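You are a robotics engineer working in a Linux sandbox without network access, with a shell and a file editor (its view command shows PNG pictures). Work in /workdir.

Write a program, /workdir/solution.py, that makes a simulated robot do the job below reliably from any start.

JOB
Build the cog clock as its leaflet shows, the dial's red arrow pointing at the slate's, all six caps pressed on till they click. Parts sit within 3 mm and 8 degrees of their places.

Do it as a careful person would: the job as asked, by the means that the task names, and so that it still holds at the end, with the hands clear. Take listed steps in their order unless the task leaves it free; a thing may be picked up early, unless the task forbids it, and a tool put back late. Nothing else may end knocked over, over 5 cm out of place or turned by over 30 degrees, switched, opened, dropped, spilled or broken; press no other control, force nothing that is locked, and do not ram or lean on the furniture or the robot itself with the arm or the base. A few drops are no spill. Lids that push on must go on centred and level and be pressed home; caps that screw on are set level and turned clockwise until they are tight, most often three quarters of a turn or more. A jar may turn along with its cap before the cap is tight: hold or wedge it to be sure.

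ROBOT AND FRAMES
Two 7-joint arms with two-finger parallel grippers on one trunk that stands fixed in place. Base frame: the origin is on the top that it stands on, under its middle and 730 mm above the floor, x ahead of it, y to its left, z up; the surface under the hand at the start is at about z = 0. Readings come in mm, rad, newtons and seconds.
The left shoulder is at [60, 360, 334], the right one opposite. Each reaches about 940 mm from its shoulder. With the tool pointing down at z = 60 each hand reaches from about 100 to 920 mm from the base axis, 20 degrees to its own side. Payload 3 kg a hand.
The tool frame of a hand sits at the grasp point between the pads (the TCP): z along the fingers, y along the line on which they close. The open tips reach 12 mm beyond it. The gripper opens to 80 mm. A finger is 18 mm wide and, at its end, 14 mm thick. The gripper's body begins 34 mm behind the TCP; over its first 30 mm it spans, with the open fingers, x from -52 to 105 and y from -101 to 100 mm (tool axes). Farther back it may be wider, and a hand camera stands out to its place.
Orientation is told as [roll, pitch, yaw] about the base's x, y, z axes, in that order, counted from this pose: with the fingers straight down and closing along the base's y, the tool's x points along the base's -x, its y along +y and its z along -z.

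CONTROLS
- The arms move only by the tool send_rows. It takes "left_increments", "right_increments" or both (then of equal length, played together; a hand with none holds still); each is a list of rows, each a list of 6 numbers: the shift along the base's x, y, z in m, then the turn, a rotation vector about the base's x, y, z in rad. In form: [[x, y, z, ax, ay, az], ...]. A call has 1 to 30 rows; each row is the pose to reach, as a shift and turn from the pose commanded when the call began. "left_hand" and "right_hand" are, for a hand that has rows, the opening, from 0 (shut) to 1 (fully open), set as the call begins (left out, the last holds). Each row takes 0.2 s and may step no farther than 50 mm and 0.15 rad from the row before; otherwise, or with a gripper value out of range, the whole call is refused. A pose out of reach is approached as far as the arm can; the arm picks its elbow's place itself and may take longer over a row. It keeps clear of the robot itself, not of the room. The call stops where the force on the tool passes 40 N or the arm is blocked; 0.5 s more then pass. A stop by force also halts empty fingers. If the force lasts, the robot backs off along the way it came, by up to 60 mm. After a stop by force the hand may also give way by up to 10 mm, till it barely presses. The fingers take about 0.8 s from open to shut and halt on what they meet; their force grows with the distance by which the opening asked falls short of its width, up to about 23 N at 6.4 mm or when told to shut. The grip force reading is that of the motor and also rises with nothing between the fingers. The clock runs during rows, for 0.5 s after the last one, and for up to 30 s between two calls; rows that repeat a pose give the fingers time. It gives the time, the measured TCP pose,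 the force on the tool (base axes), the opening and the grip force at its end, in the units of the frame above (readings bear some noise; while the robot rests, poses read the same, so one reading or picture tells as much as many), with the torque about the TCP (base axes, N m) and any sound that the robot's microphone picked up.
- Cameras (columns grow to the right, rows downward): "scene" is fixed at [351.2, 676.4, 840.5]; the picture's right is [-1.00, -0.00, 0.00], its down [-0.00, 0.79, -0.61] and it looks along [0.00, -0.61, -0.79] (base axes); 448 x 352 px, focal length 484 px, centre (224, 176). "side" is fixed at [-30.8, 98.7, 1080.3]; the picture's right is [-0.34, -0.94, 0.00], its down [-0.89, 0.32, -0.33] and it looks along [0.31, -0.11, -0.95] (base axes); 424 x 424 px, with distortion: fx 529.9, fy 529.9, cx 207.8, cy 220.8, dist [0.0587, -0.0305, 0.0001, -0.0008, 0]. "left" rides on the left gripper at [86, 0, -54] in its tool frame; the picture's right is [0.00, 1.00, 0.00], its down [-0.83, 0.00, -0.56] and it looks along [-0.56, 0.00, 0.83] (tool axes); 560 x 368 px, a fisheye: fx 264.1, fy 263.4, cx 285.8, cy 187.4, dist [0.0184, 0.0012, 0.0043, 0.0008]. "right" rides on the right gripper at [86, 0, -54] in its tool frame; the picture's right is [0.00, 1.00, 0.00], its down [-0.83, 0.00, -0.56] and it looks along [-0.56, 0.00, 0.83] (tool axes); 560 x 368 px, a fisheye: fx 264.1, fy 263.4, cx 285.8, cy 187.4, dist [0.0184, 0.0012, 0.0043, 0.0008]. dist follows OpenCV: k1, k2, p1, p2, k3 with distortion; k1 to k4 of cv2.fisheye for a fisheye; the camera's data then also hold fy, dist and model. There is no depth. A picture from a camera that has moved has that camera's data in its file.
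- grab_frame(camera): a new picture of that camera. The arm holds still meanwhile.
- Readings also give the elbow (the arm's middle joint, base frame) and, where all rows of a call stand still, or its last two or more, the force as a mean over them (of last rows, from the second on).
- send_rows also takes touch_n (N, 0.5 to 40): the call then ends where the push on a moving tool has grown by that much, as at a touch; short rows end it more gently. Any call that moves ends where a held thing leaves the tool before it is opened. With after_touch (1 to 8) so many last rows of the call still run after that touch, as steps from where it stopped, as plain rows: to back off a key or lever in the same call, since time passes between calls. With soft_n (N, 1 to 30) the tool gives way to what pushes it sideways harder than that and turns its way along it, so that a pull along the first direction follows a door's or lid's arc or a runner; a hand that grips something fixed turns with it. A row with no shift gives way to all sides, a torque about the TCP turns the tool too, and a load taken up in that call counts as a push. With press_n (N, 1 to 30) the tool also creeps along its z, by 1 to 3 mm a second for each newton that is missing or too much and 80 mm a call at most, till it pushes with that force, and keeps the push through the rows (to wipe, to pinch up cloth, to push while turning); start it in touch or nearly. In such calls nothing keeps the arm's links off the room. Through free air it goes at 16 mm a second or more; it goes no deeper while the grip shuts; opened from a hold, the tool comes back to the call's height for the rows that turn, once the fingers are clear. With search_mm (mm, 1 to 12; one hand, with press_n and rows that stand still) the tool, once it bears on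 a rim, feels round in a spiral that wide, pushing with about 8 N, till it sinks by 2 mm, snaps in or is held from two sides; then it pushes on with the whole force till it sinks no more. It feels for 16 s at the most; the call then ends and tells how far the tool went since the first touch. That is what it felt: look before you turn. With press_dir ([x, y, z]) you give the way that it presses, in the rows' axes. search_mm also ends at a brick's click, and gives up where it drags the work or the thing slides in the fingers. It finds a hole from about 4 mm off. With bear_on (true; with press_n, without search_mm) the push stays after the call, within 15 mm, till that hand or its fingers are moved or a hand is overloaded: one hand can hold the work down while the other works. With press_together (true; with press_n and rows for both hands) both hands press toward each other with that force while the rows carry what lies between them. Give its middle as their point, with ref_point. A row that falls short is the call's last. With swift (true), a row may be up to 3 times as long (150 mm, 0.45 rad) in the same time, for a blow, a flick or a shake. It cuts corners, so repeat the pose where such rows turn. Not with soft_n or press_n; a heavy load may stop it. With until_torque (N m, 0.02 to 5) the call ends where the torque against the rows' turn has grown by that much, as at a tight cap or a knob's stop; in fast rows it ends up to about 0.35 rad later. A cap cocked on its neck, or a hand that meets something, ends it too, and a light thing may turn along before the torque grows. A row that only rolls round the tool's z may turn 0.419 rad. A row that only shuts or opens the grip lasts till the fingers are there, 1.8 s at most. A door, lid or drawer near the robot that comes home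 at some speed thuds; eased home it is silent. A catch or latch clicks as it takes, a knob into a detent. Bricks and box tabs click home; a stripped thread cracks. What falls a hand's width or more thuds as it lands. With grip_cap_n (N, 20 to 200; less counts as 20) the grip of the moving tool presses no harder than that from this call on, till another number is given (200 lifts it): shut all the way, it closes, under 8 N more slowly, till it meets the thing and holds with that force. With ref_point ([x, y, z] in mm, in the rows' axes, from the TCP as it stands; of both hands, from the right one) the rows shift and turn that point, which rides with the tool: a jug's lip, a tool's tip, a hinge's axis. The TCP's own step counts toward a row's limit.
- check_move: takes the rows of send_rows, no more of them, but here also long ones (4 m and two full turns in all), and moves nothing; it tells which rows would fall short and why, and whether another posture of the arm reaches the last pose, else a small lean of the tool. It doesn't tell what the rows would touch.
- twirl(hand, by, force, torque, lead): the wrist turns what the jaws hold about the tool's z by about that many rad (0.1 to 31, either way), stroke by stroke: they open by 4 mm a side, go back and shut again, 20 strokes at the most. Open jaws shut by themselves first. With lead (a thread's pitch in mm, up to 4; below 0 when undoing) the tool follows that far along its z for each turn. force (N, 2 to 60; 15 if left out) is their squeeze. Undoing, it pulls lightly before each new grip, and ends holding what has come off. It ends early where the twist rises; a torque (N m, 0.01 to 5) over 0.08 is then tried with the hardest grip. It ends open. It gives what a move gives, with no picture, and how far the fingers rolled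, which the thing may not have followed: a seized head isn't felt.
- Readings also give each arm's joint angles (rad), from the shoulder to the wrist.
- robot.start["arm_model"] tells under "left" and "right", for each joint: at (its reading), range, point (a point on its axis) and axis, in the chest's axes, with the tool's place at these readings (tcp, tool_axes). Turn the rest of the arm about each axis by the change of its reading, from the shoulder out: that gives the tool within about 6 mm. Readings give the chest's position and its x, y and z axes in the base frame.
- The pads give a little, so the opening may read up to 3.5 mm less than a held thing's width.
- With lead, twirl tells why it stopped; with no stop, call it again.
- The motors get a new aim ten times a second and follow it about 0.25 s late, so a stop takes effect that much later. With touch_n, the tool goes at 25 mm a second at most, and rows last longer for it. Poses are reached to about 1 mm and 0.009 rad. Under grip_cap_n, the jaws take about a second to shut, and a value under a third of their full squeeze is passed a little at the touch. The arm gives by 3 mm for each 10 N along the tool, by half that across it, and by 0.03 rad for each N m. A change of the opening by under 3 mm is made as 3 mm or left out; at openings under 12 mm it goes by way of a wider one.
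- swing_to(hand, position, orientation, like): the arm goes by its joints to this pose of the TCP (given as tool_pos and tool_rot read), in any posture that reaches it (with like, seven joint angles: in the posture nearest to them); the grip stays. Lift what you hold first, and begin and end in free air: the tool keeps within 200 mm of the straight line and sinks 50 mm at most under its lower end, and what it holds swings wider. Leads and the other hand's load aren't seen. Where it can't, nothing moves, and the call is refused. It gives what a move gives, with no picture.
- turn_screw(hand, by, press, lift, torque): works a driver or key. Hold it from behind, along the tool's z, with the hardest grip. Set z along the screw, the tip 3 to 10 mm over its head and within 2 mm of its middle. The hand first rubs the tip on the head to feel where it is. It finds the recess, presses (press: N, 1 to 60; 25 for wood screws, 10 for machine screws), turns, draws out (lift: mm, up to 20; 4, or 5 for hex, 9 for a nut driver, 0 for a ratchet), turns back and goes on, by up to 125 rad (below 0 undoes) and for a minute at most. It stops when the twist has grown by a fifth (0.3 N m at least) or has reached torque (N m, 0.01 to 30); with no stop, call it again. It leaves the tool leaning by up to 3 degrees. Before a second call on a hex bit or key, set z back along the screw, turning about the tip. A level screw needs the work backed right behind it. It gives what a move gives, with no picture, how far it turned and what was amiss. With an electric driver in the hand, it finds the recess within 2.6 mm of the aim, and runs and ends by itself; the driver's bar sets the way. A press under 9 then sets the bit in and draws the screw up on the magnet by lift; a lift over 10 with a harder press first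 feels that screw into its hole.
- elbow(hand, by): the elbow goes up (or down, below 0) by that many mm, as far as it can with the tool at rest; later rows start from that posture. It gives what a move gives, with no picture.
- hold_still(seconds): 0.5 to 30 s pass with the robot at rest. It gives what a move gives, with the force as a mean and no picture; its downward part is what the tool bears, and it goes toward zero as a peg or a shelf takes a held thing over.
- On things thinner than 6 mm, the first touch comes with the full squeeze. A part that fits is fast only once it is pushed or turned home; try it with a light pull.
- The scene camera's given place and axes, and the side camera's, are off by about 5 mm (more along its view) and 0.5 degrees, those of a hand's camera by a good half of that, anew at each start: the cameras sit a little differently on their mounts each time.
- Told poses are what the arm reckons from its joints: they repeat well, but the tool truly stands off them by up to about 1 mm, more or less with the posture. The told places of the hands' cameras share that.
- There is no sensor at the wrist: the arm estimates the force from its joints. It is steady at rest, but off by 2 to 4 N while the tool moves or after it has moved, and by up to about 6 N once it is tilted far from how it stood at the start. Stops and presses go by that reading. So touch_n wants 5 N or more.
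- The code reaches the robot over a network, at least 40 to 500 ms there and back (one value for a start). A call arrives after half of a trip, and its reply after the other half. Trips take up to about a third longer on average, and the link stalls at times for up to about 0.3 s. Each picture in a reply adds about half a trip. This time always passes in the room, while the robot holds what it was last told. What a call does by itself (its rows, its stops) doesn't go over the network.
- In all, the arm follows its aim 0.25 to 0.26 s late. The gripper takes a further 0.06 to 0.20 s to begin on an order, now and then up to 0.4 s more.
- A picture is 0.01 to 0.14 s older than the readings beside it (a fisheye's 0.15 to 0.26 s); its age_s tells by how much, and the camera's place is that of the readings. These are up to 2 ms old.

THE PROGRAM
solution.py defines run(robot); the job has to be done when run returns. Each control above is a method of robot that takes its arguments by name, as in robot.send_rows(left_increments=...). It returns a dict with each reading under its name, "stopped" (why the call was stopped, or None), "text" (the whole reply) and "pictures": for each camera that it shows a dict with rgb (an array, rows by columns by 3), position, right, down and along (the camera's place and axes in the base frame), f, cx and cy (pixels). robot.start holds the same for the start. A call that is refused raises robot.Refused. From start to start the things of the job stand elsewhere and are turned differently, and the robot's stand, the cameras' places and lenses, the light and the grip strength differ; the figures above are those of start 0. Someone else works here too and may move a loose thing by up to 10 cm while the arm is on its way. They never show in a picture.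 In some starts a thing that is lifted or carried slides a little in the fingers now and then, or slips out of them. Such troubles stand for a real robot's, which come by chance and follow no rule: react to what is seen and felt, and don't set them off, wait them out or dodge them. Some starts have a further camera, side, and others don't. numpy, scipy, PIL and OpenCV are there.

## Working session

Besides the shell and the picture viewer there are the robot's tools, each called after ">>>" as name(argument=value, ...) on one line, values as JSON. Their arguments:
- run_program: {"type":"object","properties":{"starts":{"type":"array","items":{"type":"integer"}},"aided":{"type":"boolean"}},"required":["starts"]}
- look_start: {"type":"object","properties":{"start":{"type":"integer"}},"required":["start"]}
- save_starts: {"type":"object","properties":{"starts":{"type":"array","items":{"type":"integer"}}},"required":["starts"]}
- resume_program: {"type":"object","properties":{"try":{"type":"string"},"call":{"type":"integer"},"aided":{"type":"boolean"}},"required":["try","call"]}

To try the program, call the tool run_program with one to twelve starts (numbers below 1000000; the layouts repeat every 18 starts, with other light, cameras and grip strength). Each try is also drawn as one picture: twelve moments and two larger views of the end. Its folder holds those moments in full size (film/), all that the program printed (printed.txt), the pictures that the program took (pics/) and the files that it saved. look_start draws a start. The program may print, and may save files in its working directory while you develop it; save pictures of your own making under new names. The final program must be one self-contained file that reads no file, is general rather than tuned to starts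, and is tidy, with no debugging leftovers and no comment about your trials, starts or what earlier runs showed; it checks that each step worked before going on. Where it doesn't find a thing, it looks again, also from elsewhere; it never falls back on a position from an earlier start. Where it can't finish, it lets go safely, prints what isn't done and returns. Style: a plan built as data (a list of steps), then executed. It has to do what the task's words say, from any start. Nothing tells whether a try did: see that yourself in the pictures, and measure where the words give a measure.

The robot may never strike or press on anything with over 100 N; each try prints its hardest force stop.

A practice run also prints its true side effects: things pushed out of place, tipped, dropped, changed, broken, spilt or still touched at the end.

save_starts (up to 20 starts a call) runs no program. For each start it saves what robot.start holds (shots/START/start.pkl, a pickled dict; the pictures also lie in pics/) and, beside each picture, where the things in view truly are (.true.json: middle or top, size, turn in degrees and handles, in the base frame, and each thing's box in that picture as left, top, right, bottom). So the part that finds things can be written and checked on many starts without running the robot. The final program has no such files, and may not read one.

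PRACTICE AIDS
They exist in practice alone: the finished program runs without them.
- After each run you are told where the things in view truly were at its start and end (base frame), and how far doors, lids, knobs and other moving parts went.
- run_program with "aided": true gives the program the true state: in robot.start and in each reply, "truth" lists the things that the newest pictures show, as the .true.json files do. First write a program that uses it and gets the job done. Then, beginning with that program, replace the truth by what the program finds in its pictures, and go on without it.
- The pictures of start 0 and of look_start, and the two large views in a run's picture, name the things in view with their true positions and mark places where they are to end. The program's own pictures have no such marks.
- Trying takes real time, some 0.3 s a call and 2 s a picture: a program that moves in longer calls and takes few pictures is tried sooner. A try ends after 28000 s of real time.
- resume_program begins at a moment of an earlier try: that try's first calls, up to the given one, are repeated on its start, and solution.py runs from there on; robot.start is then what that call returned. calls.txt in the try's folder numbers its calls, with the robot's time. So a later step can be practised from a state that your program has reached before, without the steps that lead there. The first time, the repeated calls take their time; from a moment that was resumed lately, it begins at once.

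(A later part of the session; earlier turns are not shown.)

```bash
cd /workdir && cat dev/src/40_linkage.py && cat dev/dbg.py | head -150
```

```text
# ---------------------------------------------------------------- the arms

SIDES = {"left": 1, "right": -1}
CLICK = "snap"
SHUT = 5.0


class Linkage:
    """The joints of one arm. Methods take a stack of postures, one row of seven angles each."""

    REST = np.array([0, 0.2, 0, 2.3, 0, 0.65, 0])
    RADII = np.array([58, 58, 62, 50, 58, 52, 58, 50])
    ELBOW_REACH = 400.0

    def __init__(self, model, chest):
        self.zero, self.limits = np.array(model["at"]), np.array(model["range"])
        self.points, self.axes = chest @ model["point"], unit(np.array(model["axis"])) @ chest.rot.T
        self.tool = chest @ Pose(model["tcp"], Rotation.from_matrix(np.array(model["tool_axes"]).T).as_matrix())

    def chain(self, postures):
        """The joints' points and axes, and the tool's position and rotation."""
        rot, shift = np.tile(np.eye(3), (len(postures), 1, 1)), np.zeros((len(postures), 3))
        points, axes = [], []
        for point, axis, change in zip(self.points, self.axes, (postures - self.zero).T):
            points.append(rot @ point + shift)
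            axes.append(rot @ axis)
            rot = rot @ Rotation.from_rotvec(np.outer(change, axis)).as_matrix()
            shift = points[-1] - rot @ point
        return np.stack(points, 1), np.stack(axes, 1), rot @ self.tool.pos + shift, rot @ self.tool.rot

    def poses(self, postures):
        return [Pose(*pair) for pair in zip(*self.chain(postures)[2:])]

    def nearer(self, postures, pos, rot, bias):
        """The postures after a step toward the tool's aims, as near to the bias as it can be, and how far off they were."""
        points, axes, tip, now = self.chain(postures)
        error = np.c_[(pos - tip) / 300, Rotation.from_matrix(rot @ now.transpose(0, 2, 1)).as_rotvec()]
        slope = np.concatenate([np.cross(axes, tip[:, None] - points) / 300, axes], 2)
        inverse = slope @ np.linalg.inv(slope.transpose(0, 2, 1) @ slope + 2e-3 * np.eye(6))
        step = bias + np.einsum("nij,nj->ni", inverse, error - np.einsum("nij,ni->nj", slope, bias))
        return np.clip(postures + np.clip(step, -0.4, 0.4), *self.limits.T), np.linalg.norm(error, axis=1)

    def solve(self, poses):
        """Elbow-up postures for the tool poses, and how far each stays from the joints' limits (below 0: out of reach)."""
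        pos, rot = np.array([p.pos for p in poses]), np.array([p.rot for p in poses])
        wrist = pos - 207 * rot[:, :, 2] - self.points[0]
        postures = np.tile(self.REST, (len(poses), 1))
        postures[:, 0] = np.sign(self.axes[0, 2]) * np.arctan2(wrist[:, 1], wrist[:, 0])
        _, axes, _, now = self.chain(postures)
        twist = (Rotation.from_matrix(rot @ now.transpose(0, 2, 1)).as_rotvec() * axes[:, 6]).sum(1)
        middle = self.limits[6].mean()
        postures[:, 6] = middle + wrap(twist - middle, 2 * np.pi)
        for round_ in range(25):
            postures, error = self.nearer(postures, pos, rot, -0.3 * postures * [0, 0, round_ < 18, 0, 0, 0, 0])
        return postures, np.where(error < 0.005, self.slack(postures), -1)

    def track(self, posture, poses):
        """The postures passed as the arm follows rows from a posture: it turns its joints as little as it can."""
        postures = [posture[None]]
        for pose in poses:
            halfway, _ = self.nearer(postures[-1], pose.pos, pose.rot, 0 * postures[0])
            postures.append(self.nearer(halfway, pose.pos, pose.rot, 0 * postures[0])[0])
        return np.vstack(postures)

    def slack(self, postures):
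        return np.minimum(postures - self.limits[:, 0], self.limits[:, 1] - postures).min(axis=1)

    def balls(self, postures):
        """The centres of balls of RADII that cover the arm from the elbow to the hand."""
        points, axes, tip, rot = self.chain(postures)
        elbow, wrist, hinge, aside, ahead = points[:, 3], points[:, 5], axes[:, 3], axes[:, 5], rot[:, :, 2]
        forearm = axes[:, 4] * ((elbow - wrist) * axes[:, 4]).sum(axis=1, keepdims=True)
        return np.stack([elbow - 55 * hinge, elbow + 55 * hinge, wrist + 0.68 * forearm, wrist + 0.33 * forearm + 60 * aside,
                         wrist, wrist + 80 * aside, tip - 235 * ahead, tip - 150 * ahead], 1)


def in_steps(start, poses, shift, degrees):
    """The way from the start through the poses, in steps no longer than given."""
    steps = []
    for before, pose in zip([start, *poses], poses):
        count = int(max(np.divide(before.gap(pose), (shift, degrees))) + 0.999)
        steps += [before.toward(pose, (i + 1) / count) for i in range(count)]
    return steps


class Arm:
    """One arm with its hand and camera.

    The aim is the pose last commanded, the load is in the tool's frame, and the retreat is the way out of a tight place.
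    """

    def __init__(self, robot, side):
        self.robot, self.side, start = robot, side, robot.start
        self.linkage = Linkage(start["arm_model"][side], Pose(start["chest position"], np.transpose(start["chest axes"])))
        self.load, self.retreat, self.sounds = None, [], ""
        self.mount, self.board_tint = None, np.zeros(2, np.float32)
        self.note(start)

    def note(self, reply):
        lean = Rotation.from_euler("xyz", reply[self.side + "_tool_rot"]).as_matrix()
        self.aim = self.pose = Pose(reply[self.side + "_tool_pos"], lean @ TOOL_DOWN)
        self.posture, self.opening = np.array(reply[self.side + "_joint angles"]), reply[self.side + "_gripper_width"]
        self.sounds += reply.get("text", "").partition("heard")[2].partition("\n")[0]
        if self.load and self.opening < SHUT:
            part, self.load = self.load.carried(self.pose), None
            raise Slip(part)

    def rows(self, poses):
        rows, before = [], np.zeros(3)
        for pose in poses:
            spin = rotvec(pose.rot @ self.aim.rot.T)
            before = min(spin, spin - 2 * np.pi * unit(spin), key=lambda choice: np.linalg.norm(choice - before))
            rows.append(np.r_[(pose.pos - self.aim.pos) / 1000, before].tolist())
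        return {self.side + "_increments": rows}

    def reaches(self, poses):
        """The robot's own word on whether the arm can pass through the poses."""
        picks = np.unique(np.linspace(0, len(poses) - 1, 30).round().astype(int))
        try:
            return "fall short" not in self.robot.check_move(**self.rows([poses[i] for i in picks]))["text"]
        except self.robot.Refused:
            return False

    def send(self, poses, **options):
        """Sends one call of rows. Tells whether the hand got to the last pose."""
        try:
            reply = self.robot.send_rows(**self.rows(poses), **options)
        except self.robot.Refused as refusal:
            raise Trouble(f"a move of the {self.side} arm was refused: {refusal}") from None
        self.note(reply)
        if not reply["stopped"] and self.pose.near(poses[-1], 2.5, 1.5):
            self.aim = poses[-1].toward(self.pose, 0.5)
        return not reply["stopped"] and self.pose.near(poses[-1], 6, 3)

    def move(self, poses, stride=40.0, **options):
        """Moves through the poses. Tells whether the way was free."""
        for _ in range(20):
            steps = in_steps(self.aim, poses, stride, 7.5) + poses[-1:]
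            if not self.send(steps[:30], **options):
                return False
            if not (poses := steps[30:]):
                return True
        return False

    def follow(self, *ways, stride=40.0):
        for way in ways:
            if not all(self.aim.near(pose, 1, 0.5) for pose in way) and not self.move(way, stride):
                raise Trouble(f"the {self.side} arm was stopped on its way")

    def settle(self, pose):
        """Goes to the pose, and makes up for what the joints fall short by."""
        self.move([pose], stride=10)
        for _ in range(2):
            if level_distance(self.pose.pos, pose.pos) > 0.25:
                self.aim = self.pose
                self.send([pose] * 2)

    def sink(self, height, force, stride):
        """Lowers the hand to the height, or till it meets the force. Returns how far above that height it ends."""
        self.move([Pose([*self.aim.pos[:2], height], self.aim.rot)], stride, touch_n=force)
        return self.pose.pos[2] - height

    def bear_down(self, force):
        """Pushes down with the force and keeps the push up, so that what snaps in also goes all the way home.

        Past the most that the robot meters, the hand is sent a little deeper instead.
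        """
        if force <= 30:
            self.send([self.aim] * 10, press_n=force, press_dir=[0, 0, -1])
        else:
            self.send([self.aim.shifted(-0.9 * Z)] * 10)

    def lift(self, height):
        """Raises the hand to the height, or as near to it as the joints go freely."""
        way = in_steps(self.aim, [Pose([*self.aim.pos[:2], height], self.aim.rot)], 3, 90)
        if free := list(compress(way, np.cumprod(self.linkage.slack(self.linkage.track(self.posture, way)[1:]) > 0.01))):
            self.move(free[-1:], stride=12)

    def swing_to(self, pose, like=None, tries=1):
        """Goes by the joints, through free air, to the pose: elbow up, or like a given posture. Tells whether the robot would.

        Its search for a way round its own body does not succeed every time.
        """
        lean = Rotation.from_matrix(pose.rot @ TOOL_DOWN).as_euler("xyz")
        like = self.linkage.solve([pose])[0][0] if like is None else like
        order = dict(hand=self.side, position=pose.pos.tolist(), orientation=lean.tolist(), like=like.tolist())
        for _ in range(tries):
            with suppress(self.robot.Refused):
                reply = self.robot.swing_to(**order)
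                self.note(reply)
                if reply["stopped"]:
                    raise Trouble(f"the {self.side} arm was stopped on its way")
                return True
        return False

    def grip(self, opening):
        self.send([self.aim] * 3, **{self.side + "_hand": opening / 80})

    def let_go(self, opening):
        self.load = None
        self.grip(opening)

    def look(self):
        picture = self.robot.grab_frame(camera=self.side)["pictures"][self.side]
        self.mount = self.mount or find_mount(picture, self.opening)
        view = View(picture, self.opening, self.mount)
        view.tint -= self.board_tint
        return view


import time,pickle
LOG=open('log.txt','w')
def log(*a): print(*a,file=LOG,flush=True)
REC=[]
P=lambda p:(p.pos,p.rot)
def r1(v): return np.round(v,1).tolist()
class Spy:
    def __init__(s,robot): s.r=robot; s.start=robot.start; s.Refused=robot.Refused; s.truth=[]; s.n=0; s.pic=0; s.seen={}; s.touched=set(); s.t=0
    def watch(s):
        for t in s.truth:
            k=t['name']
            if 'cap' in k or 'short' in k or any(n in k for n in s.touched): continue
            if k in s.seen and np.linalg.norm(np.subtract(t['centre'],s.seen[k]))>6: log('  MOVED',s.n,k,s.seen[k],t['centre'],'hand passed at',r1(min((boxes_gaps(hand_boxes(o),(p.inv@s.seen[k])[None])[0] for p,o in TRAIL),default=0)))
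            s.seen[k]=t['centre']
    def __getattr__(s,name):
        def call(**k):
            try: o=getattr(s.r,name)(**k)
            except s.Refused as e: s.n+=1; log('  #',s.n,name,'REFUSED',str(e)[:200]); raise
            s.n+=1; s.t=o.get('time',s.t)
            if name=='grab_frame': s.truth=o.get('truth') or []; s.pic+=1; s.watch()
            side='left' if 'left_increments' in k or k.get('hand')=='left' else 'right'
            opts={a:b for a,b in k.items() if 'increments' not in a and a not in('position','orientation','like','press_dir')}
            if name=='check_move':
                if 'fall short' in o['text']: log('  #',s.n,'check',o['text'][o['text'].index('(row'):][:90].replace('\n',' '))
            elif name!='grab_frame' and (o.get('stopped') or 'heard' in o['text']):
                log('  #',s.n,name,opts,r1(o[side+'_tool_pos']),'F',r1(o[side+'_contact_force']),'w',o[side+'_gripper_width'],(o.get('stopped') or '').split('; the commanded')[0].replace('the force on the tool changed by as much as was asked','touch').split(': ',1)[-1][:150],[l for l in o['text'].split('\n') if 'heard' in l] or '')
            if name=='swing_to' and np.abs(np.subtract(o[side+'_joint angles'],k['like'])).max()>0.35: log('  #',s.n,'swing off',r1(o[side+'_joint angles']),r1(k['like']))
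            return o
        return call
_note=Arm.note
TRAIL=[]
def note(arm,reply):
    try: _note(arm,reply)
    finally:
        B=arm.linkage.balls(arm.posture[None])[0]; g=(solids_gap(POST,B)-Linkage.RADII); h=solids_gap(POST,arm.pose@hand_points(27)).min()
        q,sl=arm.linkage.solve([arm.pose]); d=np.linalg.norm(arm.linkage.balls(q)[0][:2].mean(0)-B[:2].mean(0))
        if d>140 and reply.get('time',0)>7 and abs(d-getattr(arm,'dev',0))>25: log('  ELBOW',arm.side,round(d),r1(arm.pose.pos),r1(arm.posture))
        if d<=140 or abs(d-getattr(arm,'dev',0))>25: arm.dev=d
        if min(g.min(),h)<4: log('  NEAR POST',arm.side,r1(g),r1(h),r1(arm.posture))
Arm.note=note
_send=Arm.send
MOVES=[]
def send(arm,poses,**k):
    TRAIL.extend((p,round(arm.opening)) for p in in_steps(arm.aim,poses,10,5)); del TRAIL[:-600]; q,a=arm.posture,arm.aim
    try: return _send(arm,poses,**k)
    finally:
        if not all(a.near(p,30,10) for p in poses): MOVES.append((arm.robot.n,arm.side,q,[P(p) for p in [a,*poses]],arm.posture,P(arm.pose))); pickle.dump(MOVES,open('moves.pkl','wb'))
Arm.send=send
Plain=Builder
class Builder(Plain):
    def __init__(s,robot): s.spy=Spy(robot); super().__init__(s.spy)
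    def carry_out(s,step):
        log('STEP',s.spy.n,step.part,step.pin,f't {s.spy.t:.0f} cpu {time.process_time():.0f}'); s.step=step
        try: super().carry_out(step)
        except Stuck as e: log('FAILED',e); raise
    def retire(s):
        super().retire(); log('END',s.spy.n,f'p{s.spy.pic} t {s.spy.t:.0f} cpu {time.process_time():.0f}')
    def true(s,kind,mid):
        T=[t for t in s.spy.truth if kind.name in t['name']]
        t=min(T,key=lambda t:np.linalg.norm(mid-t['centre']),default=None)
        return t if t and np.linalg.norm(mid-t['centre'])<25 else None
    def err(s,kind,pose):
        m=pose@((kind.hull.min(0)+kind.hull.max(0))/2); t=s.true(kind,m)
        return f"e{r1(m-t['centre'])} tilt {pose.tilt:.0f}/{t['tilt']} ey {wrap(pose.yaw-t['yaw'],kind.period) if kind.period else 0:.1f}" if t else f"tilt {pose.tilt:.0f}"
    def examine(s,spot,kinds):
        t=time.process_time(); p=super().examine(spot,kinds)
        log(' examine',s.spy.n,f'p{s.spy.pic}',r1(spot.middle),spot.spread,'->',p and (p.kind.name,r1(p.middle),s.err(p.kind,p.pose)),f'{time.process_time()-t:.0f}s')
        s.rec('examine',s.busy,kinds=[k.name for k in kinds],middle=spot.middle,spread=spot.spread,found=p and (p.kind.name,P(p.pose))); return p
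    def take_stock(s):
        super().take_stock(); log(' stock',s.spy.n,len(s.scene.loose),'slate',r1(s.scene.slate.pos),round(s.scene.slate.yaw,1))
    def take(s,part,options):
        t=time.process_time(); options=list(options); s.spy.touched.add(part.kind.name); s.tk=''
        arm=super().take(part,options)
        log(' take',s.spy.n,part.kind.name,len(options),arm and (arm.side,arm.opening,'hub',r1(arm.load.middle),'tilt',round(180-arm.pose.tilt),'yaw',round(bearing(-arm.pose.rot[:,0])),'j',r1(arm.posture[1:4])),s.tk,f'{time.process_time()-t:.0f}s'); return arm
    def debug_take(s,arm,part,fit):
        s.tk=f'p{s.spy.pic} sh{fit.share:.2f} d{r1((fit.pose.pos-part.pose.pos)@arm.pose.rot)[:2]}'; s.rec('take',arm,part=(part.kind.name,P(part.pose)))
        if fit.share<0.3: log('  pre-grasp',s.tk)
    def push(s,part):
        t=time.process_time(); r=super().push(part); log(' push',s.spy.n,part.kind.name,r1(part.middle),r and (s.busy.side,r1(s.pushed_from[-1].pos),'tilt',round(180-s.busy.pose.tilt),'to',r1(s.scene.loose[-1].middle)),f'{time.process_time()-t:.0f}s'); return r
    def put_aside(s,arm):
        load=arm.load; super().put_aside(arm); log(' aside',s.spy.n,r1(s.scene.loose[-1].middle),'tilt',round(load.carried(arm.pose).pose.tilt))
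    def debug_load(s,arm,view,firm,slid,fit):
        s.rec('bottom' if getattr(s,'bottom',0) else 'load',arm); s.bottom=False; k=arm.load.kind; was=view.tool@arm.load.pose
        d=lambda f:f"sh{f.share:.2f} net{f.net:.0f} d{r1((f.pose@k.core-was@k.core)@view.tool.rot)} r{r1(np.degrees(rotvec(f.pose.rot@was.rot.T))@view.tool.rot)[1:]}"
        log('  load',s.spy.n,f'p{s.spy.pic}','firm',d(firm),s.err(k,fit.pose),'| SLID '+d(slid) if fit is slid else f'| {slid.net-firm.net:.0f}')
    def debug_bottom(s,arm,short): log('  bottom',s.spy.n,r1(short)); s.bottom=True
    def debug_slate(s,view,fit):
        log('  slate',f"sh{fit.share:.2f} d{r1(fit.pose.pos-s.scene.slate.pos)} yaw {fit.pose.yaw:.1f} tilt {fit.pose.tilt:.1f}")
    def debug_brink(s,arm,end,nudge): s.br=(nudge,r1(((arm.pose.pos-end.pos)*(X+Y))@end.rot)[:2])
    def debug_entry(s,arm,end,brink,ok):
        log('  entry',s.spy.n,ok,'nudge,brink',*s.br,'at',r1(((arm.pose.pos-end.pos)*(X+Y))@end.rot)[:2],'depth',r1(brink-arm.pose.pos[2]),arm.side); s.rec('push',arm,ok=ok,end=P(end),at=P(arm.pose))
    def seat(s,arm,step):
        try: r=super().seat(arm,step)
        except Trouble as e:
            if 'brought' in str(e): s.dump(arm)
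            raise
        log('  seated',s.spy.n,r1(r),arm.sounds); return r
    def dump(s,arm):
        log('  DUMP',s.spy.n,r1(arm.posture),r1(arm.aim.pos),[(r1(t.middle),t.weight) for t in s.scene.loose])
        s.rec('dump',arm,posture=arm.posture,aim=P(arm.aim),loose=[([k.name for k in t.kinds],t.middle,t.hull,t.weight) for t in s.scene.loose])
    def rec(s,what,arm,**k):
        REC.append(dict(what=what,pic=s.spy.pic,side=arm.side,opening=arm.opening,mount=arm.mount.pos,tint=arm.board_tint,slate=P(s.scene.slate),board=(P(s.scene.board),s.scene.board_half),cams={a.side:(a.mount and a.mount.pos,a.board_tint) for a in s.arms},seated=[(p.kind.name,P(p.pose)) for p in s.scene.seated],load=arm.load and (arm.load.kind.name,P(arm.load.pose)),step=(s.step.part,s.step.pin,s.step.yaw),truth=s.spy.truth,**k)); pickle.dump(REC,open('rec.pkl','wb'))
    def debug_confirm(s,kind,view,seen,fit):
        s.rec('confirm',s.busy)
        log('  confirm',s.spy.n,f'p{s.spy.pic}',f"sh{fit.share:.2f} d{r1(fit.pose.pos-seen.pos)} dyaw {wrap(fit.pose.yaw-seen.yaw):.1f} f{fit.firmness[-1]:.0f}",kind.name,s.err(kind,fit.pose))
```

```bash
cd /workdir && cat dev/src/50_scene.py
```

```text
# ---------------------------------------------------------------- finding things

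LEAFLET_LEAN, LEAFLET_TOP = 63.0, 270.0
POST = [(solid, Pose()) for solid in [Shape().prism(circle(52, 12), 0, 60).solids[0],
                                      Solid.box([-130, -34, 60], [78, 34, 145]), Solid.box([-28, -28, 60], [28, 28, 600])]]
PEDESTALS = [(Shape().prism(outline, 0, top).solids[0], Pose([60, y, 0])) for y in (360, -360) for outline, top in [
    (circle(70, 12), 420), ([(-160, -62), (5, -94), (25, -60), (25, 60), (5, 94), (-160, 62)], 22),
    ([(-150, -58), (0, -70), (0, 70), (-150, 58)], 120)]]
ROBOT_BLOCKERS = POST + PEDESTALS


class Grid:
    """A level raster of cells about a pose."""

    def __init__(self, frame, low, high, cell):
        self.frame, self.cell = frame, cell
        self.xs, self.ys = (np.arange(a, b, cell) for a, b in zip(low, high))
        self.points = frame @ np.dstack([*np.meshgrid(self.xs, self.ys, indexing="ij"), np.zeros((len(self.xs), len(self.ys)))])

    def at_height(self, z):
        return self.points * [1, 1, 0] + np.multiply.outer(z, Z)

    def near(self, point, radius):
        return level_distance(self.points, point) < radius


def rectified(view, points):
    """The tint and light that a view shows at points, and a weight that grows with its sharpness there."""
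    pixels, offset = view.project(points), view.pose.pos - points
    sharpness = np.maximum(2e4 * offset[..., 2] / np.linalg.norm(offset, axis=-1) ** 3, 0)
    seen = (sample(np.float32(view.unhidden()), pixels) > 0.99) & view.in_frame(pixels)
    return sample(np.float32(np.dstack([view.tint, view.light])), pixels), seen * sharpness ** 4


def blend(layers):
    """The weighted mean of layers of values; 0 where none has weight."""
    total = sum(weight for _, weight in layers)[..., None] + 1e-20
    return sum(np.atleast_3d(values) * weight[..., None] for values, weight in layers) / total


def standing_out(colours, usable, step):
    """How each cell differs from those around it. Edges that run along the raster, as the board's do, don't count."""
    known, contrasts = np.where(usable[..., None], colours, np.float32(np.nan)), []
    for axis in (0, 1):
        row = np.sort(np.stack([np.roll(known, k * step, axis) for k in range(-5, 6)], axis=-1))
        middle = np.maximum(np.isfinite(row).sum(axis=-1, keepdims=True) - 1, 0) // 2
        change = np.nan_to_num(known - np.take_along_axis(row, middle, -1)[..., 0])
        contrasts.append(np.dstack([change[..., :2] / 0.085, change[..., 2] / np.where(change[..., 2] > 0, 0.25, 0.7)]))
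    first = np.linalg.norm(contrasts[0], axis=2) < np.linalg.norm(contrasts[1], axis=2)
    return np.clip(np.where(first[..., None], *contrasts), -3, 3)


def rim_match(kind, tint, usable, cell):
    """For each cell of a raster: how well the rim of a wheel or dial around it shows, with none of its colour beyond."""
    size = int(55 / cell)
    r = cell * np.hypot(*np.ogrid[-size:size + 1, -size:size + 1]) - kind.reach
    ring, halo = np.abs(r + 5) < 2, np.abs(r - 5) < 2
    kernel = np.float32(ring / ring.sum() - 0.8 * halo / halo.sum())
    return np.max([cv2.filter2D(np.float32(usable * colour.likeness(tint)), -1, kernel) for colour in kind.faces], axis=0)


def arrow_redness(slate, views):
    """How red the views show the reddest spot about where the arrow of a slate at this pose would be."""
    points = Grid(slate, (-14, 58), (15, 80), 1.0).points
    return cv2.blur(np.float32(blend([rectified(view, points) for view in views])[..., 0]), (5, 5)).max()


def largest(mask):
    _, labels, stats, _ = cv2.connectedComponentsWithStats(np.uint8(mask))
    return labels == 1 + stats[1:, cv2.CC_STAT_AREA].argmax() if len(stats) > 1 else mask


def rectangle_distance(pose, half, points):
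    """How far points lie outside a level rectangle; below 0 inside it."""
    beyond = np.abs((pose.inv @ points)[..., :2]) - half
    return np.linalg.norm(np.maximum(beyond, 0), axis=-1) + np.minimum(beyond.max(axis=-1), 0)


@dataclass(eq=False)
class Spot:
    """Something that has not been seen from close by: the kinds that it may be, the room it takes, and how far off it may lie."""
    kinds: list
    middle: np.ndarray
    hull: np.ndarray
    weight: float
    spread: int = 10


@dataclass(eq=False)
class Part:
    """A part whose kind and pose are known."""
    kind: Kind
    pose: Pose
    weight = 1.0

    @property
    def kinds(self):
        return [self.kind]

    @property
    def middle(self):
        return self.pose @ self.kind.core

    @property
    def hull(self):
        return self.pose @ self.kind.hull

    @property
    def overturned(self):
        """Whether it is a wheel or dial that stands on its hub."""
        return self.kind in DISCS and self.pose.tilt > 90

    def carried(self, by):
        return Part(self.kind, by @ self.pose)

    def head_up(self):
        """A spacer is alike at both ends, so the upper one counts as its head."""
        flipped = self.kind.family == "spacer" and self.pose.tilt > 90
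        return Part(self.kind, self.pose.turned(turn(self.pose.rot[:, 0], 180), self.middle)) if flipped else self


class Scene:
    """What is known of the board, the slate, the surroundings and the parts."""

    def __init__(self, views):
        self.loose, self.seated, self.slate, self.stale = [], [], None, False
        self.find_board(views)
        self.find_surroundings(views)

    @property
    def built(self):
        return [part.carried(self.slate) for part in self.seated]

    def pins_near(self, point, radius):
        """The tops of the pins that stand within the radius of a point, as seen from above."""
        return [top for top in self.slate @ list(PINS.values()) if level_distance(top, point) < radius]

    def ledge(self, top):
        """Where a part would come to rest on the pin that has this top."""
        parts = [*self.built, *(thing for thing in self.loose if isinstance(thing, Part))]
        heights = [part.hull[:, 2].max() for part in parts if level_distance(part.middle, top) < 4]
        return [*top[:2], max(heights, default=SLATE_TOP)]

    def stack(self, pin):
        """The parts that are seated on a pin, from the bottom up."""
        return [part for part in self.seated if level_distance(part.pose.pos, PINS[pin]) < 1]

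    def unseated(self, kinds):
        return [kind for kind in kinds if sum(part.kind is kind for part in self.seated) < kind.count]

    def find_board(self, views):
        grid = Grid(Pose(), (-100, -800), (800, 800), 2.5)
        layers = [rectified(view, grid.at_height(BOARD_TOP)) for view in views]
        share = blend([(np.linalg.norm(colours[..., :2], axis=2) < 0.09, weight) for colours, weight in layers])
        mask = largest(cv2.morphologyEx(np.uint8(share[..., 0] > 0.5), cv2.MORPH_OPEN, np.ones((7, 7))))
        if mask.sum() * grid.cell ** 2 < 5e4:
            raise Trouble("the board is not in sight")
        centre, size, degrees = cv2.minAreaRect(np.float32(grid.points[mask][:, :2]))
        self.board, self.board_half = Pose([*centre, BOARD_TOP], turn(Z, wrap(degrees, 90))), np.sort(size) / 2
        for axis, sign in [(0, -1), (0, 1), (1, -1), (1, 1)] * 2:
            self.fit_board_side(views, axis, sign)
        beside = (self.board_distance(grid.points) > 15) & (self.board_distance(grid.points) < 70)
        self.table_tint = np.median(blend(layers)[beside & (sum(weight for _, weight in layers) > 0)][:, :2], axis=0)

    def fit_board_side(self, views, axis, sign):
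        out, side = sign * np.eye(3)[axis], Shape(6.0)
        middle, along = out * self.board_half[axis], np.eye(3)[1 - axis] * self.board_half[1 - axis]
        side.edge(middle - along, middle + along, Z, out, Shape.SMOOTH)
        ways = freedom([10 * self.board.rot @ out], [2 * Z][axis:])
        moved = self.board.inv @ Fit(side, self.board, views, ways, ROBOT_BLOCKERS).refine(6, 4, 3).pose
        outward = (moved @ middle - middle) @ out
        self.board = self.board @ Pose(out * outward / 2, turn(Z, moved.yaw / 2))
        self.board_half[axis] += outward / 2

    def find_surroundings(self, views):
        """Measures how far the table reaches to each side, and where the leaflet stands behind the board."""
        grid = Grid(self.board, (-520, -760), (420, 760), 3.0)
        table = np.zeros(grid.points.shape[:2], bool)
        for view in views:
            green = (np.linalg.norm(view.tint - self.table_tint, axis=2) < 0.08) & view.unhidden()
            pixels = view.project(grid.at_height(0))
            table |= (sample(np.float32(green), pixels) > 0.9) & view.in_frame(pixels)
        table = cv2.morphologyEx(np.uint8(table), cv2.MORPH_OPEN, np.ones((3, 3))) > 0
        across = grid.ys[table[np.abs(grid.xs) < self.board_half[0]].mean(axis=0) > 0.3]
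        along = grid.xs[table[:, np.abs(grid.ys) < self.board_half[1]].mean(axis=1) > 0.15]
        self.table_low, self.table_high = np.array([along.min(), across.min()]), np.array([along.max(), across.max()])
        behind = grid.xs - self.board_half[0]
        hidden = table[(behind > 75) & (behind < 120)].mean(axis=0) < 0.2
        covered = largest(hidden[None] & (np.abs(grid.ys) < self.board_half[1] + 60))[0]
        feet = (table[:, covered] * np.where(behind < 75, grid.xs, 0)[:, None]).max(axis=0) + grid.cell
        slope, foot = siegelslopes(np.maximum(feet, self.board_half[0]), grid.ys[covered])
        self.leaflet = self.board @ Pose([foot, 0, -BOARD_TOP], turn(Z, -np.degrees(np.arctan(slope))))
        self.leaflet_span = grid.ys[covered].min(), grid.ys[covered].max()

    def board_distance(self, points):
        return rectangle_distance(self.board, self.board_half, points)

    def ground(self, points, margin=0.0):
        """The height of the table, the board, the slate or a seated wheel under points."""
        height = np.where(self.board_distance(points) < margin, BOARD_TOP, 0.0)
        if self.slate is not None:
            height[rectangle_distance(self.slate, SLATE_HALF, points) < margin] = SLATE_TOP
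        for kind, foot in [(part.kind, self.slate @ part.pose.pos) for part in self.seated if part.kind in DISCS]:
            over = level_distance(points, foot) < kind.reach + margin
            height[over] = np.maximum(height[over], foot[2] + DISC)
        return height

    def expect(self, part, spread=10):
        """Notes that a part should have come to rest under the place where it was last."""
        drop = Z * (self.ground(part.middle[None])[0] - part.hull[:, 2].min())
        self.loose.append(Spot([part.kind], part.middle + drop, part.hull + drop, 2.0, spread))

    def suspect(self, tips):
        """Notes, as spots of no weight, that something unseen may lie under each of the finger tips."""
        self.loose += [Spot(SMALL, tip - 6 * Z, tip - np.outer((0, 6), Z), 0.0, 14) for tip in tips]

    def blockers(self, places=None):
        """What may hide the edges of a part: the ground, the robot, and the seated parts or those at the given places."""
        found = [(Solid.box([*-self.board_half + 1, -BOARD_TOP], [*self.board_half - 1, -1]), self.board), *ROBOT_BLOCKERS]
        if self.slate is not None:
            found.append((Solid.box([*-SLATE_HALF + 3, -12], [*SLATE_HALF - 3, -1]), self.slate))
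        places = self.seated if places is None else places
        return found + [(solid, self.slate @ place.pose) for place in places for solid in place.kind.shape.solids]

    def find_slate(self, views):
        """Finds the slate anywhere on the board. Tells whether it was found."""
        grid = Grid(self.board, -self.board_half - 160, self.board_half + 160, 3.0)
        layers = [rectified(view, grid.at_height(SLATE_TOP)) for view in views]
        bluish = [(np.where((colours[..., 1] > 0.05) & (colours[..., 0] < -0.1), 1, -1), weight) for colours, weight in layers]
        image = np.float32(blend(bluish)[..., 0])
        patch, tries = Grid(Pose(), (-150, -150), (151, 151), grid.cell), []
        for degrees in range(0, 180, 3):
            distance = rectangle_distance(Pose(rot=turn(Z, degrees)), SLATE_HALF, patch.points)
            score = cv2.filter2D(image, -1, np.float32(-np.sign(distance) * (distance > -25) * (distance < 12)))
            tries.append((score.max(), degrees, grid.at_height(SLATE_TOP).reshape(-1, 3)[score.argmax()]))
        _, degrees, centre = max(tries, key=lambda t: t[0])
        poses = [Pose(centre, self.board.rot @ turn(Z, degrees + half)) for half in (0, 180)]
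        merits = [arrow_redness(pose, views) + (self.slate is not None and pose.near(self.slate, 300, 90)) for pose in poses]
        fit = Fit(SLATE, poses[np.argmax(merits)], views, FLAT, play=1).refine(8, 6, 4, 3, 3).judge()
        if fit.share > 0.28:
            self.slate = fit.pose
        return fit.share > 0.28

    def open_ground(self, points):
        """Which points lie on the table or the board, clear of the slate, the leaflet and the robot."""
        local, paper = (self.board.inv @ points)[..., :2], self.leaflet.inv @ points
        clear = np.all((local > self.table_low + 8) & (local < self.table_high - 8), axis=-1)
        beside = np.maximum(self.leaflet_span[0] - paper[..., 1], paper[..., 1] - self.leaflet_span[1])
        clear &= (paper[..., 0] < -3) | (beside > 10 + paper[..., 0])
        clear &= rectangle_distance(self.slate, SLATE_HALF, points) > 3
        for solid, pose in ROBOT_BLOCKERS:
            clear &= solid.distance(pose.inv @ points) > 2
        return clear

    def spots(self, views, grid):
        """Places in the grid where something lies, each with the kinds of part that it may be."""
        points = grid.at_height(self.ground(grid.points) + 5)
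        free, found = self.open_ground(points), []
        layers = [rectified(view, points) for view in views]
        tint = blend(layers)[..., :2]
        for kind in sorted(self.unseated(DISCS), key=lambda kind: -rim_match(kind, tint, free, grid.cell).max()):
            match = rim_match(kind, tint, free, grid.cell)
            centre = points.reshape(-1, 3)[match.argmax()]
            if match.max() > 0.3:
                found.append(Spot([kind], centre, kind.hull + centre - 5 * Z, 1.0))
                free &= ~grid.near(centre, kind.reach + 8)
        step = round(8 / grid.cell)
        contrast = blend([(standing_out(colours, free & (weight > 0), step), weight) for colours, weight in layers])
        strength = np.linalg.norm(contrast, axis=2) * free
        count, labels = cv2.connectedComponents(np.uint8(strength > 0.8))
        for label in range(1, count):
            blob = labels == label
            if blob.sum() * grid.cell ** 2 > 40 and strength[blob].max() > 1.1:
                core = blob & (strength >= np.median(strength[blob]))
                ruled_out = BLACK if contrast[core][:, 2].mean() > -0.3 else PEARL
                likeness = [kind.colour.likeness(tint[core]).mean() * (kind.colour is not ruled_out) for kind in SMALL]
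                if max(likeness) > 0.15:
                    kinds, cells = [kind for kind, like in zip(SMALL, likeness) if like > 0.7 * max(likeness)], points[blob]
                    hull = np.vstack([cells[::2] + Z * (z - 5) for z in np.arange(max(kind.height for kind in kinds), 0, -8)])
                    weight = max(likeness) * min(1, len(cells) * grid.cell ** 2 / 150)
                    found.append(Spot(kinds, points[core].mean(axis=0), hull, weight))
        return found
```

```bash
cd /workdir && grep -n "STEP" runs/067_start1503/log.txt | tail -8; python dev/brief.py 067_start1503 1900 | cut -c1-200 | head -60; grep -n "touch" runs/067_start1503/log.txt | tail -12 | cut -c1-220; ls runs/067_start1503; ls runs/067_start1503/pics | tail -4
```

```text
130:STEP 594 cap upper left t 873 cpu 58
146:STEP 650 cap left t 956 cpu 62
162:STEP 712 cap right t 1048 cpu 65
182:STEP 802 cap upper right t 1204 cpu 86
328:STEP 1339 dial centre t 1969 cpu 299
340:STEP 1383 hour hand centre t 2038 cpu 304
377:STEP 1703 minute hand centre t 2500 cpu 357
407:STEP 1786 cap centre t 2654 cpu 365
== 067_start1503
(5 checks) take 1910 cap 2712 None  17s
(3 checks) take 1916 cap 2555 None  6s
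 push 1916 cap [154.1 -300.8 18.0] False 0s
 examine 1932 p206 [139.5 -278.6 33.1] 14 -> None 3s
 take 1932 cap 96 None  0s
(8 checks)  TROUBLE the fingers met something on their way to the cap
 examine 1993 p209 [154.1 -300.8 18.0] 10 -> (cap [154.2 -300.9 18.0] tilt 0) 2s
 take 1993 cap 96 None  0s
(8 checks) take 2017 cap 2640 None  17s
(2 checks) take 2021 cap 2509 None  5s
 push 2021 cap [154.2 -300.9 18.0] False 0s
 examine 2037 p211 [141.9 -280.3 35.3] 14 -> None 2s
 take 2037 cap 96 None  0s
(30 checks) take 2110 cap 2688 None  19s
(28 checks) take 2166 cap 2555 None  8s
 push 2166 cap [154.2 -300.9 18.0] False 0s
 examine 2183 p213 [164.5 -228.6 27.1] 14 -> None 2s
 take 2183 cap 96 None  0s
(13 checks)  TROUBLE the fingers met something on their way to the cap
 stock 2310 3 slate [315.9 -3.4 24.0] -90.5
 examine 2328 p229 [151.8 -301.9 17.0] 10 -> (cap [154.0 -300.8 18.0] tilt 0) 2s
 take 2328 cap 96 None  0s
(5 checks)  TROUBLE the fingers met something on their way to the cap
 examine 2366 p232 [154.0 -300.8 18.0] 10 -> (cap [154.2 -300.8 18.0] tilt 0) 2s
 take 2366 cap 96 None  0s
(2 checks)  TROUBLE the fingers met something on their way to the cap
 examine 2398 p235 [154.2 -300.8 18.0] 10 -> (cap [154.2 -300.7 18.0] tilt 0) 2s
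 take 2398 cap 96 None  0s
 take 2398 cap 2088 None  15s
 take 2398 cap 1980 None  5s
 push 2398 cap [154.2 -300.7 18.0] False 0s
 examine 2409 p237 [165.6 -321.8 29.5] 14 -> None 2s
 take 2409 cap 96 None  0s
(6 checks) take 2428 cap 2664 None  17s
(3 checks) take 2434 cap 2532 None  6s
 push 2434 cap [154.2 -300.7 18.0] False 0s
 examine 2450 p239 [141.3 -279.6 32.0] 14 -> None 2s
 take 2450 cap 96 None  0s
(11 checks)  TROUBLE the fingers met something on their way to the cap
 examine 2509 p242 [154.2 -300.7 18.0] 10 -> (cap [154.2 -300.8 18.0] tilt 0) 2s
 take 2509 cap 96 None  0s
(4 checks) take 2524 cap 2640 None  16s
(2 checks) take 2528 cap 2509 None  5s
 push 2528 cap [154.2 -300.8 18.0] False 0s
 examine 2544 p244 [141.7 -281.5 30.9] 14 -> (cap [155.2 -298.3 20.2] tilt 87) 2s
  pre-grasp p245 sh0.21 d[4.3 0.6]
  TROUBLE the cap does not show where it was
 stock 2635 2 slate [315.9 -3.4 24.0] -89.7
 examine 2653 p260 [152.0 -301.6 17.0] 10 -> (cap [154.1 -300.9 18.0] tilt 0) 2s
 take 2653 cap 96 None  0s
(5 checks)  TROUBLE the fingers met something on their way to the cap
 examine 2693 p263 [154.1 -300.9 18.0] 10 -> (cap [154.1 -300.9 18.0] tilt 0) 1s
 take 2693 cap 96 None  0s
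(1 checks)  TROUBLE the fingers met something on their way to the cap
 examine 2723 p266 [154.1 -300.9 18.0] 10 -> (cap [154.0 -300.8 18.0] tilt 0) 1s
 take 2723 cap 96 None  0s
 take 2723 cap 2088 None  15s
 take 2723 cap 1983 None  5s
 push 2723 cap [154.0 -300.8 18.0] False 0s
20:  # 125 send_rows {'touch_n': 8} [343.7, 63.5, 40.2] F [-0.5, 1.2, -0.2] w 15.2 touch 
32:  # 177 send_rows {'touch_n': 8} [319.7, -2.1, 53.9] F [-0.2, 0.2, 0.4] w 15.0 touch 
90:  # 441 send_rows {'touch_n': 8} [330.1, -78.4, 51.8] F [0.5, 1.7, -0.3] w 15.0 touch 
139:  # 638 send_rows {'touch_n': 8} [348.8, 60.4, 53.9] F [0.6, -0.4, 2.5] w 15.0 touch 
175:  # 790 send_rows {'touch_n': 8} [331.5, -79.4, 63.8] F [-0.6, 0.3, 0.4] w 14.8 touch 
245:  # 1060 send_rows {'touch_n': 7} [379.2, -490.4, 19.2] F [-0.4, 0.6, 0.0] w 15.0 touch 
315:  # 1283 send_rows {'touch_n': 7} [377.0, 461.0, 17.2] F [0.8, 0.0, 1.5] w 14.8 touch 
334:  # 1379 send_rows {'touch_n': 8} [313.6, -1.5, 70.4] F [-0.9, -0.3, 0.1] w 15.4 touch 
363:  # 1665 send_rows {'touch_n': 7} [356.8, 202.4, 32.6] F [0.6, -2.0, 0.7] w 14.1 touch 
383:  # 1726 send_rows {'touch_n': 12} [317.8, -3.9, 102.0] F [3.7, 1.7, 4.7] w 14.1 touch 
384:  # 1727 send_rows {'touch_n': 12} [317.9, -3.8, 101.6] F [2.1, -0.7, 2.9] w 14.1 touch 
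385:  # 1728 send_rows {'touch_n': 8} [317.8, -3.7, 101.4] F [1.6, -1.2, 2.6] w 14.1 touch 
calls.txt
film
film.png
log.txt
moves.pkl
pics
printed.txt
rec.pkl
solution.py
964_right.json
964_right.png
967_right.json
967_right.png
```

```bash
cd /workdir && sed -n '407,470p' runs/067_start1503/log.txt | cut -c1-260; grep -n "" runs/067_start1503/calls.txt | sed -n '1800,1900p' | cut -c1-160 | grep -v check_move | tail -50
```

```text
STEP 1786 cap centre t 2654 cpu 365
 examine 1805 p196 [152.2, -301.4, 17.0] 10 -> ('cap', [154.0, -301.1, 18.0], 'tilt 0') 2s
 take 1805 cap 96 None  0s
  # 1807 check (row 15: the arm would meet the robot's body; short by 4.0 mm and 0.0 rad; no clear postur
  # 1809 check (row 16: the arm would meet the robot's body; short by 5.0 mm and 0.0 rad; no clear postur
  # 1811 check (row 15: the arm would meet the robot's body; short by 6.0 mm and 0.0 rad; no clear postur
  # 1813 check (row 16: the arm would meet the robot's body; short by 6.0 mm and 0.0 rad; no clear postur
  # 1824 check (row 3: the arm would meet the robot's body; short by 10.0 mm and 0.0 rad; no clear postur
  TROUBLE the fingers met something on their way to the cap
 examine 1843 p199 [154.0, -301.1, 18.0] 10 -> ('cap', [154.2, -301.0, 18.0], 'tilt 0') 1s
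 take 1843 cap 96 None  0s
  # 1845 check (row 19: the arm would meet the robot's body; short by 10.0 mm and 0.0 rad; no clear postu
  # 1856 check (row 2: the arm would meet the robot's body; short by 8.0 mm and 0.0 rad; no clear posture
  TROUBLE the fingers met something on their way to the cap
 examine 1875 p202 [154.2, -301.0, 18.0] 10 -> ('cap', [154.1, -300.8, 18.0], 'tilt 0') 1s
 take 1875 cap 96 None  0s
 take 1875 cap 2064 None  15s
 take 1875 cap 1957 None  5s
 push 1875 cap [154.1, -300.8, 18.0] False 0s
 examine 1889 p204 [164.1, -321.6, 27.7] 14 -> None 2s
 take 1889 cap 96 None  0s
  # 1897 check (row 30: the arm would meet the robot's body; short by 10.0 mm and 0.0 rad; no clear postu
  # 1899 check (row 29: the arm would meet the robot's body; short by 9.0 mm and 0.0 rad; no clear postur
  # 1901 check (row 30: the arm would meet the robot's body; short by 10.0 mm and 0.0 rad; no clear postu
  # 1903 check (row 29: the arm would meet the robot's body; short by 6.0 mm and 0.0 rad; no clear postur
  # 1905 check (row 29: the arm would meet the robot's body; short by 9.0 mm and 0.0 rad; no clear postur
  # 1907 check (row 29: the arm would meet the robot's body; short by 11.0 mm and 0.0 rad; no clear postu
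  # 1909 check (row 30: the arm would meet the robot's body; short by 10.0 mm and 0.0 rad; no clear postu
 take 1910 cap 2712 None  17s
  # 1911 check (row 29: the arm would meet the robot's body; short by 8.0 mm and 0.0 rad; no clear postur
  # 1913 check (row 29: the arm would meet the robot's body; short by 10.0 mm and 0.0 rad; no clear postu
  # 1915 check (row 29: the arm would meet the robot's body; short by 11.0 mm and 0.0 rad; no clear postu
 take 1916 cap 2555 None  6s
 push 1916 cap [154.1, -300.8, 18.0] False 0s
 examine 1932 p206 [139.5, -278.6, 33.1] 14 -> None 3s
 take 1932 cap 96 None  0s
  # 1939 check (row 29: the arm would meet the robot's body; short by 5.0 mm and 0.0 rad; no clear postur
  # 1941 check (row 29: the arm would meet the robot's body; short by 4.0 mm and 0.0 rad; no clear postur
  # 1943 check (row 29: the arm would meet the robot's body; short by 5.0 mm and 0.0 rad; no clear postur
  # 1949 check (row 17: the arm would meet the robot's body; short by 10.0 mm and 0.0 rad; no clear postu
  # 1954 check (row 29: the arm would meet the robot's body; short by 5.0 mm and 0.0 rad; no clear postur
  # 1956 check (row 30: the arm would meet the robot's body; short by 13.0 mm and 0.0 rad; no clear postu
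  # 1958 check (row 29: the arm would meet the robot's body; short by 5.0 mm and 0.0 rad; no clear postur
  # 1968 check (row 2: the arm would meet the robot's body; short by 4.0 mm and 0.0 rad; no clear posture
  TROUBLE the fingers met something on their way to the cap
 examine 1993 p209 [154.1, -300.8, 18.0] 10 -> ('cap', [154.2, -300.9, 18.0], 'tilt 0') 2s
 take 1993 cap 96 None  0s
  # 2002 check (row 30: the arm would meet the robot's body; short by 8.0 mm and 0.0 rad; no clear postur
  # 2004 check (row 30: the arm would meet the robot's body; short by 10.0 mm and 0.0 rad; no clear postu
  # 2006 check (row 30: the arm would meet the robot's body; short by 8.0 mm and 0.0 rad; no clear postur
  # 2008 check (row 30: the arm would meet the robot's body; short by 8.0 mm and 0.0 rad; no clear postur
  # 2010 check (row 30: the arm would meet the robot's body; short by 10.0 mm and 0.0 rad; no clear postu
  # 2012 check (row 29: the arm would meet the robot's body; short by 9.0 mm and 0.0 rad; no clear postur
  # 2014 check (row 30: the arm would meet the robot's body; short by 10.0 mm and 0.0 rad; no clear postu
  # 2016 check (row 29: the arm would meet the robot's body; short by 11.0 mm and 0.0 rad; no clear postu
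 take 2017 cap 2640 None  17s
  # 2018 check (row 29: the arm would meet the robot's body; short by 9.0 mm and 0.0 rad; no clear postur
  # 2020 check (row 29: the arm would meet the robot's body; short by 11.0 mm and 0.0 rad; no clear postu
 take 2021 cap 2509 None  5s
 push 2021 cap [154.2, -300.9, 18.0] False 0s
 examine 2037 p211 [141.9, -280.3, 35.3] 14 -> None 2s
 take 2037 cap 96 None  0s
  # 2044 check (row 30: the arm would meet the robot's body; short by 13.0 mm and 0.0 rad; no clear postu
  # 2046 check (row 29: the arm would meet the robot's body; short by 4.0 mm and 0.0 rad; no clear postur
1804:1804 2761.3 s send_rows
1805:1805 2761.6 s grab_frame
1807:1807 2763.3 s send_rows
1808:1808 2764.5 s send_rows
1809:1809 2765.5 s send_rows
1810:1810 2766.7 s send_rows
1811:1811 2768.2 s send_rows
1812:1812 2770.2 s send_rows
1814:1814 2771.8 s swing_to
1816:1816 2774.0 s send_rows
1817:1817 2775.9 s send_rows
1818:1818 2776.2 s grab_frame
1820:1820 2778.9 s send_rows
1821:1821 2781.3 s swing_to
1823:1823 2783.2 s send_rows
1824:1824 2784.8 s send_rows
1825:1825 2785.2 s grab_frame
1827:1827 2808.2 s send_rows
1828:1828 2810.0 s swing_to
1830:1830 2812.1 s send_rows
1831:1831 2813.8 s send_rows
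1832:1832 2814.0 s grab_frame
1834:1834 2816.5 s send_rows
1835:1835 2818.7 s swing_to
1837:1837 2820.5 s send_rows
1838:1838 2822.1 s send_rows
1839:1839 2822.4 s grab_frame
1840:1840 2840.8 s send_rows
1842:1842 2842.7 s send_rows
1843:1843 2844.8 s swing_to
1845:1845 2847.2 s swing_to
1846:1846 2849.1 s swing_to
1868:1868 2864.6 s swing_to
1869:1869 2866.5 s swing_to
1871:1871 2868.7 s swing_to
1873:1873 2870.9 s send_rows
1874:1874 2872.5 s send_rows
1875:1875 2872.8 s grab_frame
1877:1877 2875.4 s send_rows
1878:1878 2877.2 s swing_to
1880:1880 2879.3 s send_rows
1881:1881 2880.9 s send_rows
1882:1882 2881.2 s grab_frame
1884:1884 2901.0 s send_rows
1885:1885 2902.9 s swing_to
1887:1887 2905.2 s swing_to
1888:1888 2907.1 s swing_to
1895:1895 2911.2 s send_rows
1897:1897 2913.4 s swing_to
1898:1898 2915.4 s swing_to
```

```bash
cd /workdir && for d in runs/0[4-6]*_start*; do n=${d##*start}; if [ $((n%18)) = 9 ]; then echo $d $(tail -n 2 $d/printed.txt | tr '\n' ' ' | cut -c1-150); fi; done; grep -n "STEP\|take\|push\|aside\|TROUBLE" runs/067_start1485/log.txt | awk '/STEP .* cap upper right/{f=1} f' | grep -v "None  *[0-9]*s$" | cut -c1-210 | head -70
```

```text
runs/046_start585 The clock is built.
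runs/062_start1071 cap: the fingers met something on their way to the cap The clock is built.
runs/065_start9 cap: the cap slipped out of the fingers The clock is built.
runs/066_start1485 Stopping: the cap could not be put on the centre pin. Not done: the cap on the centre pin.
runs/067_start1485 hour hand: the hour hand slipped out of the fingers The clock is built.
runs/067_start1503 Stopping: the cap could not be put on the centre pin. Not done: the cap on the centre pin.
226:STEP 881 cap upper right t 1269 cpu 131
230:  TROUBLE the fingers met something on their way to the cap
235:  TROUBLE the fingers met something on their way to the cap
239:  TROUBLE the fingers met something on their way to the cap
244: push 992 cap [156.1, -298.0, 18.0] False 0s
316:  TROUBLE the cap does not show where it was
323: take 1288 cap 4320 ('left', 14.7, 'hub', [-8.0, 0.0, 11.5], 'tilt', 56, 'yaw', -44, 'j', [0.3, 0.1, 2.9]) p137 sh0.74 d[0.1, -1.2] 16s
324: aside 1294 [363.8, 528.9, 6.6] tilt 4
326: take 1315 cap 96 ('left', 14.7, 'hub', [-0.3, 0.0, 10.6], 'tilt', 12, 'yaw', 18, 'j', [0.2, -0.0, 2.7]) p140 sh0.82 d[-0.2, 0.7] 1s
337:STEP 1339 dial centre t 1830 cpu 276
340:  TROUBLE the dial slipped out of the fingers
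342: take 1416 dial 72 ('left', 14.7, 'hub', [-0.2, 0.0, 12.0], 'tilt', 12, 'yaw', 170, 'j', [0.8, 0.0, 1.6]) p149 sh0.76 d[-1.1, 0.6] 2s
351:STEP 1430 hour hand centre t 1962 cpu 286
356:  TROUBLE the fingers met something on their way to the hour hand
361:  TROUBLE the fingers met something on their way to the hour hand
365: take 1522 hour hand 400 ('left', 13.4, 'hub', [6.6, 0.0, 11.8], 'tilt', 22, 'yaw', -155, 'j', [0.2, -0.0, 2.8]) p161 sh0.48 d[-1.0, -0.5] 3s
366: aside 1529 [363.3, 228.8, 16.5] tilt 180
369: take 1558 hour hand 112 ('left', 13.4, 'hub', [-5.9, 0.0, 11.4], 'tilt', 50, 'yaw', -160, 'j', [0.2, -0.0, 2.9]) p164 sh0.53 d[-0.0, -0.9] 3s
371:  TROUBLE the hour hand slipped out of the fingers
378: take 1702 hour hand 20 ('left', 13.4, 'hub', [5.7, -0.0, 13.1], 'tilt', 15, 'yaw', 65, 'j', [0.2, 0.0, 2.8]) p186 sh0.62 d[0.1, 0.3] 2s
379: aside 1707 [484.3, 469.6, 4.5] tilt 180
384: take 1732 hour hand 112 ('left', 13.4, 'hub', [-0.3, 0.0, 13.0], 'tilt', 22, 'yaw', 0, 'j', [1.1, 1.1, 2.6]) p189 sh0.44 d[-0.9, -0.2] 3s
386: aside 1737 [483.6, 469.7, 8.4] tilt 106
393: take 1757 hour hand 6 ('left', 13.7, 'hub', [-8.0, 0.0, 11.3], 'tilt', 12, 'yaw', 63, 'j', [1.0, 1.2, 2.5]) p192 sh0.29 d[-1.1, -0.5] 3s
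396: aside 1764 [403.6, 469.2, 7.3] tilt 26
398: take 1781 hour hand 88 ('left', 13.4, 'hub', [-0.1, 0.0, 11.1], 'tilt', 12, 'yaw', 55, 'j', [1.1, 1.2, 2.6]) p195 sh0.68 d[0.2, -0.4] 1s
400:  TROUBLE the hour hand can't be brought to its pin as it is held
402:  TROUBLE the hour hand slipped out of the fingers
406: take 1859 hour hand 88 ('left', 13.4, 'hub', [0.1, 0.0, 11.5], 'tilt', 12, 'yaw', 44, 'j', [0.3, 0.0, 2.7]) p207 sh0.66 d[0.2, -0.3] 1s
418:STEP 1876 minute hand centre t 2637 cpu 405
420: take 1909 minute hand 88 ('right', 13.4, 'hub', [-0.2, 0.0, 12.6], 'tilt', 25, 'yaw', 28, 'j', [0.2, 0.1, 2.8]) p213 sh0.67 d[-0.1, -0.2] 1s
433:STEP 1923 cap centre t 2702 cpu 410
437: take 1953 cap 2736 ('right', 14.7, 'hub', [-8.1, 0.0, 11.8], 'tilt', 56, 'yaw', 33, 'j', [0.5, 1.0, 2.9]) p219 sh0.57 d[-0.2, 0.4] 15s
438: aside 1962 [381.7, -450.6, 6.6] tilt 4
440: take 1983 cap 96 ('right', 14.7, 'hub', [-0.1, 0.0, 11.3], 'tilt', 25, 'yaw', 58, 'j', [0.2, 0.0, 2.7]) p222 sh0.78 d[0.1, -0.1] 1s
```

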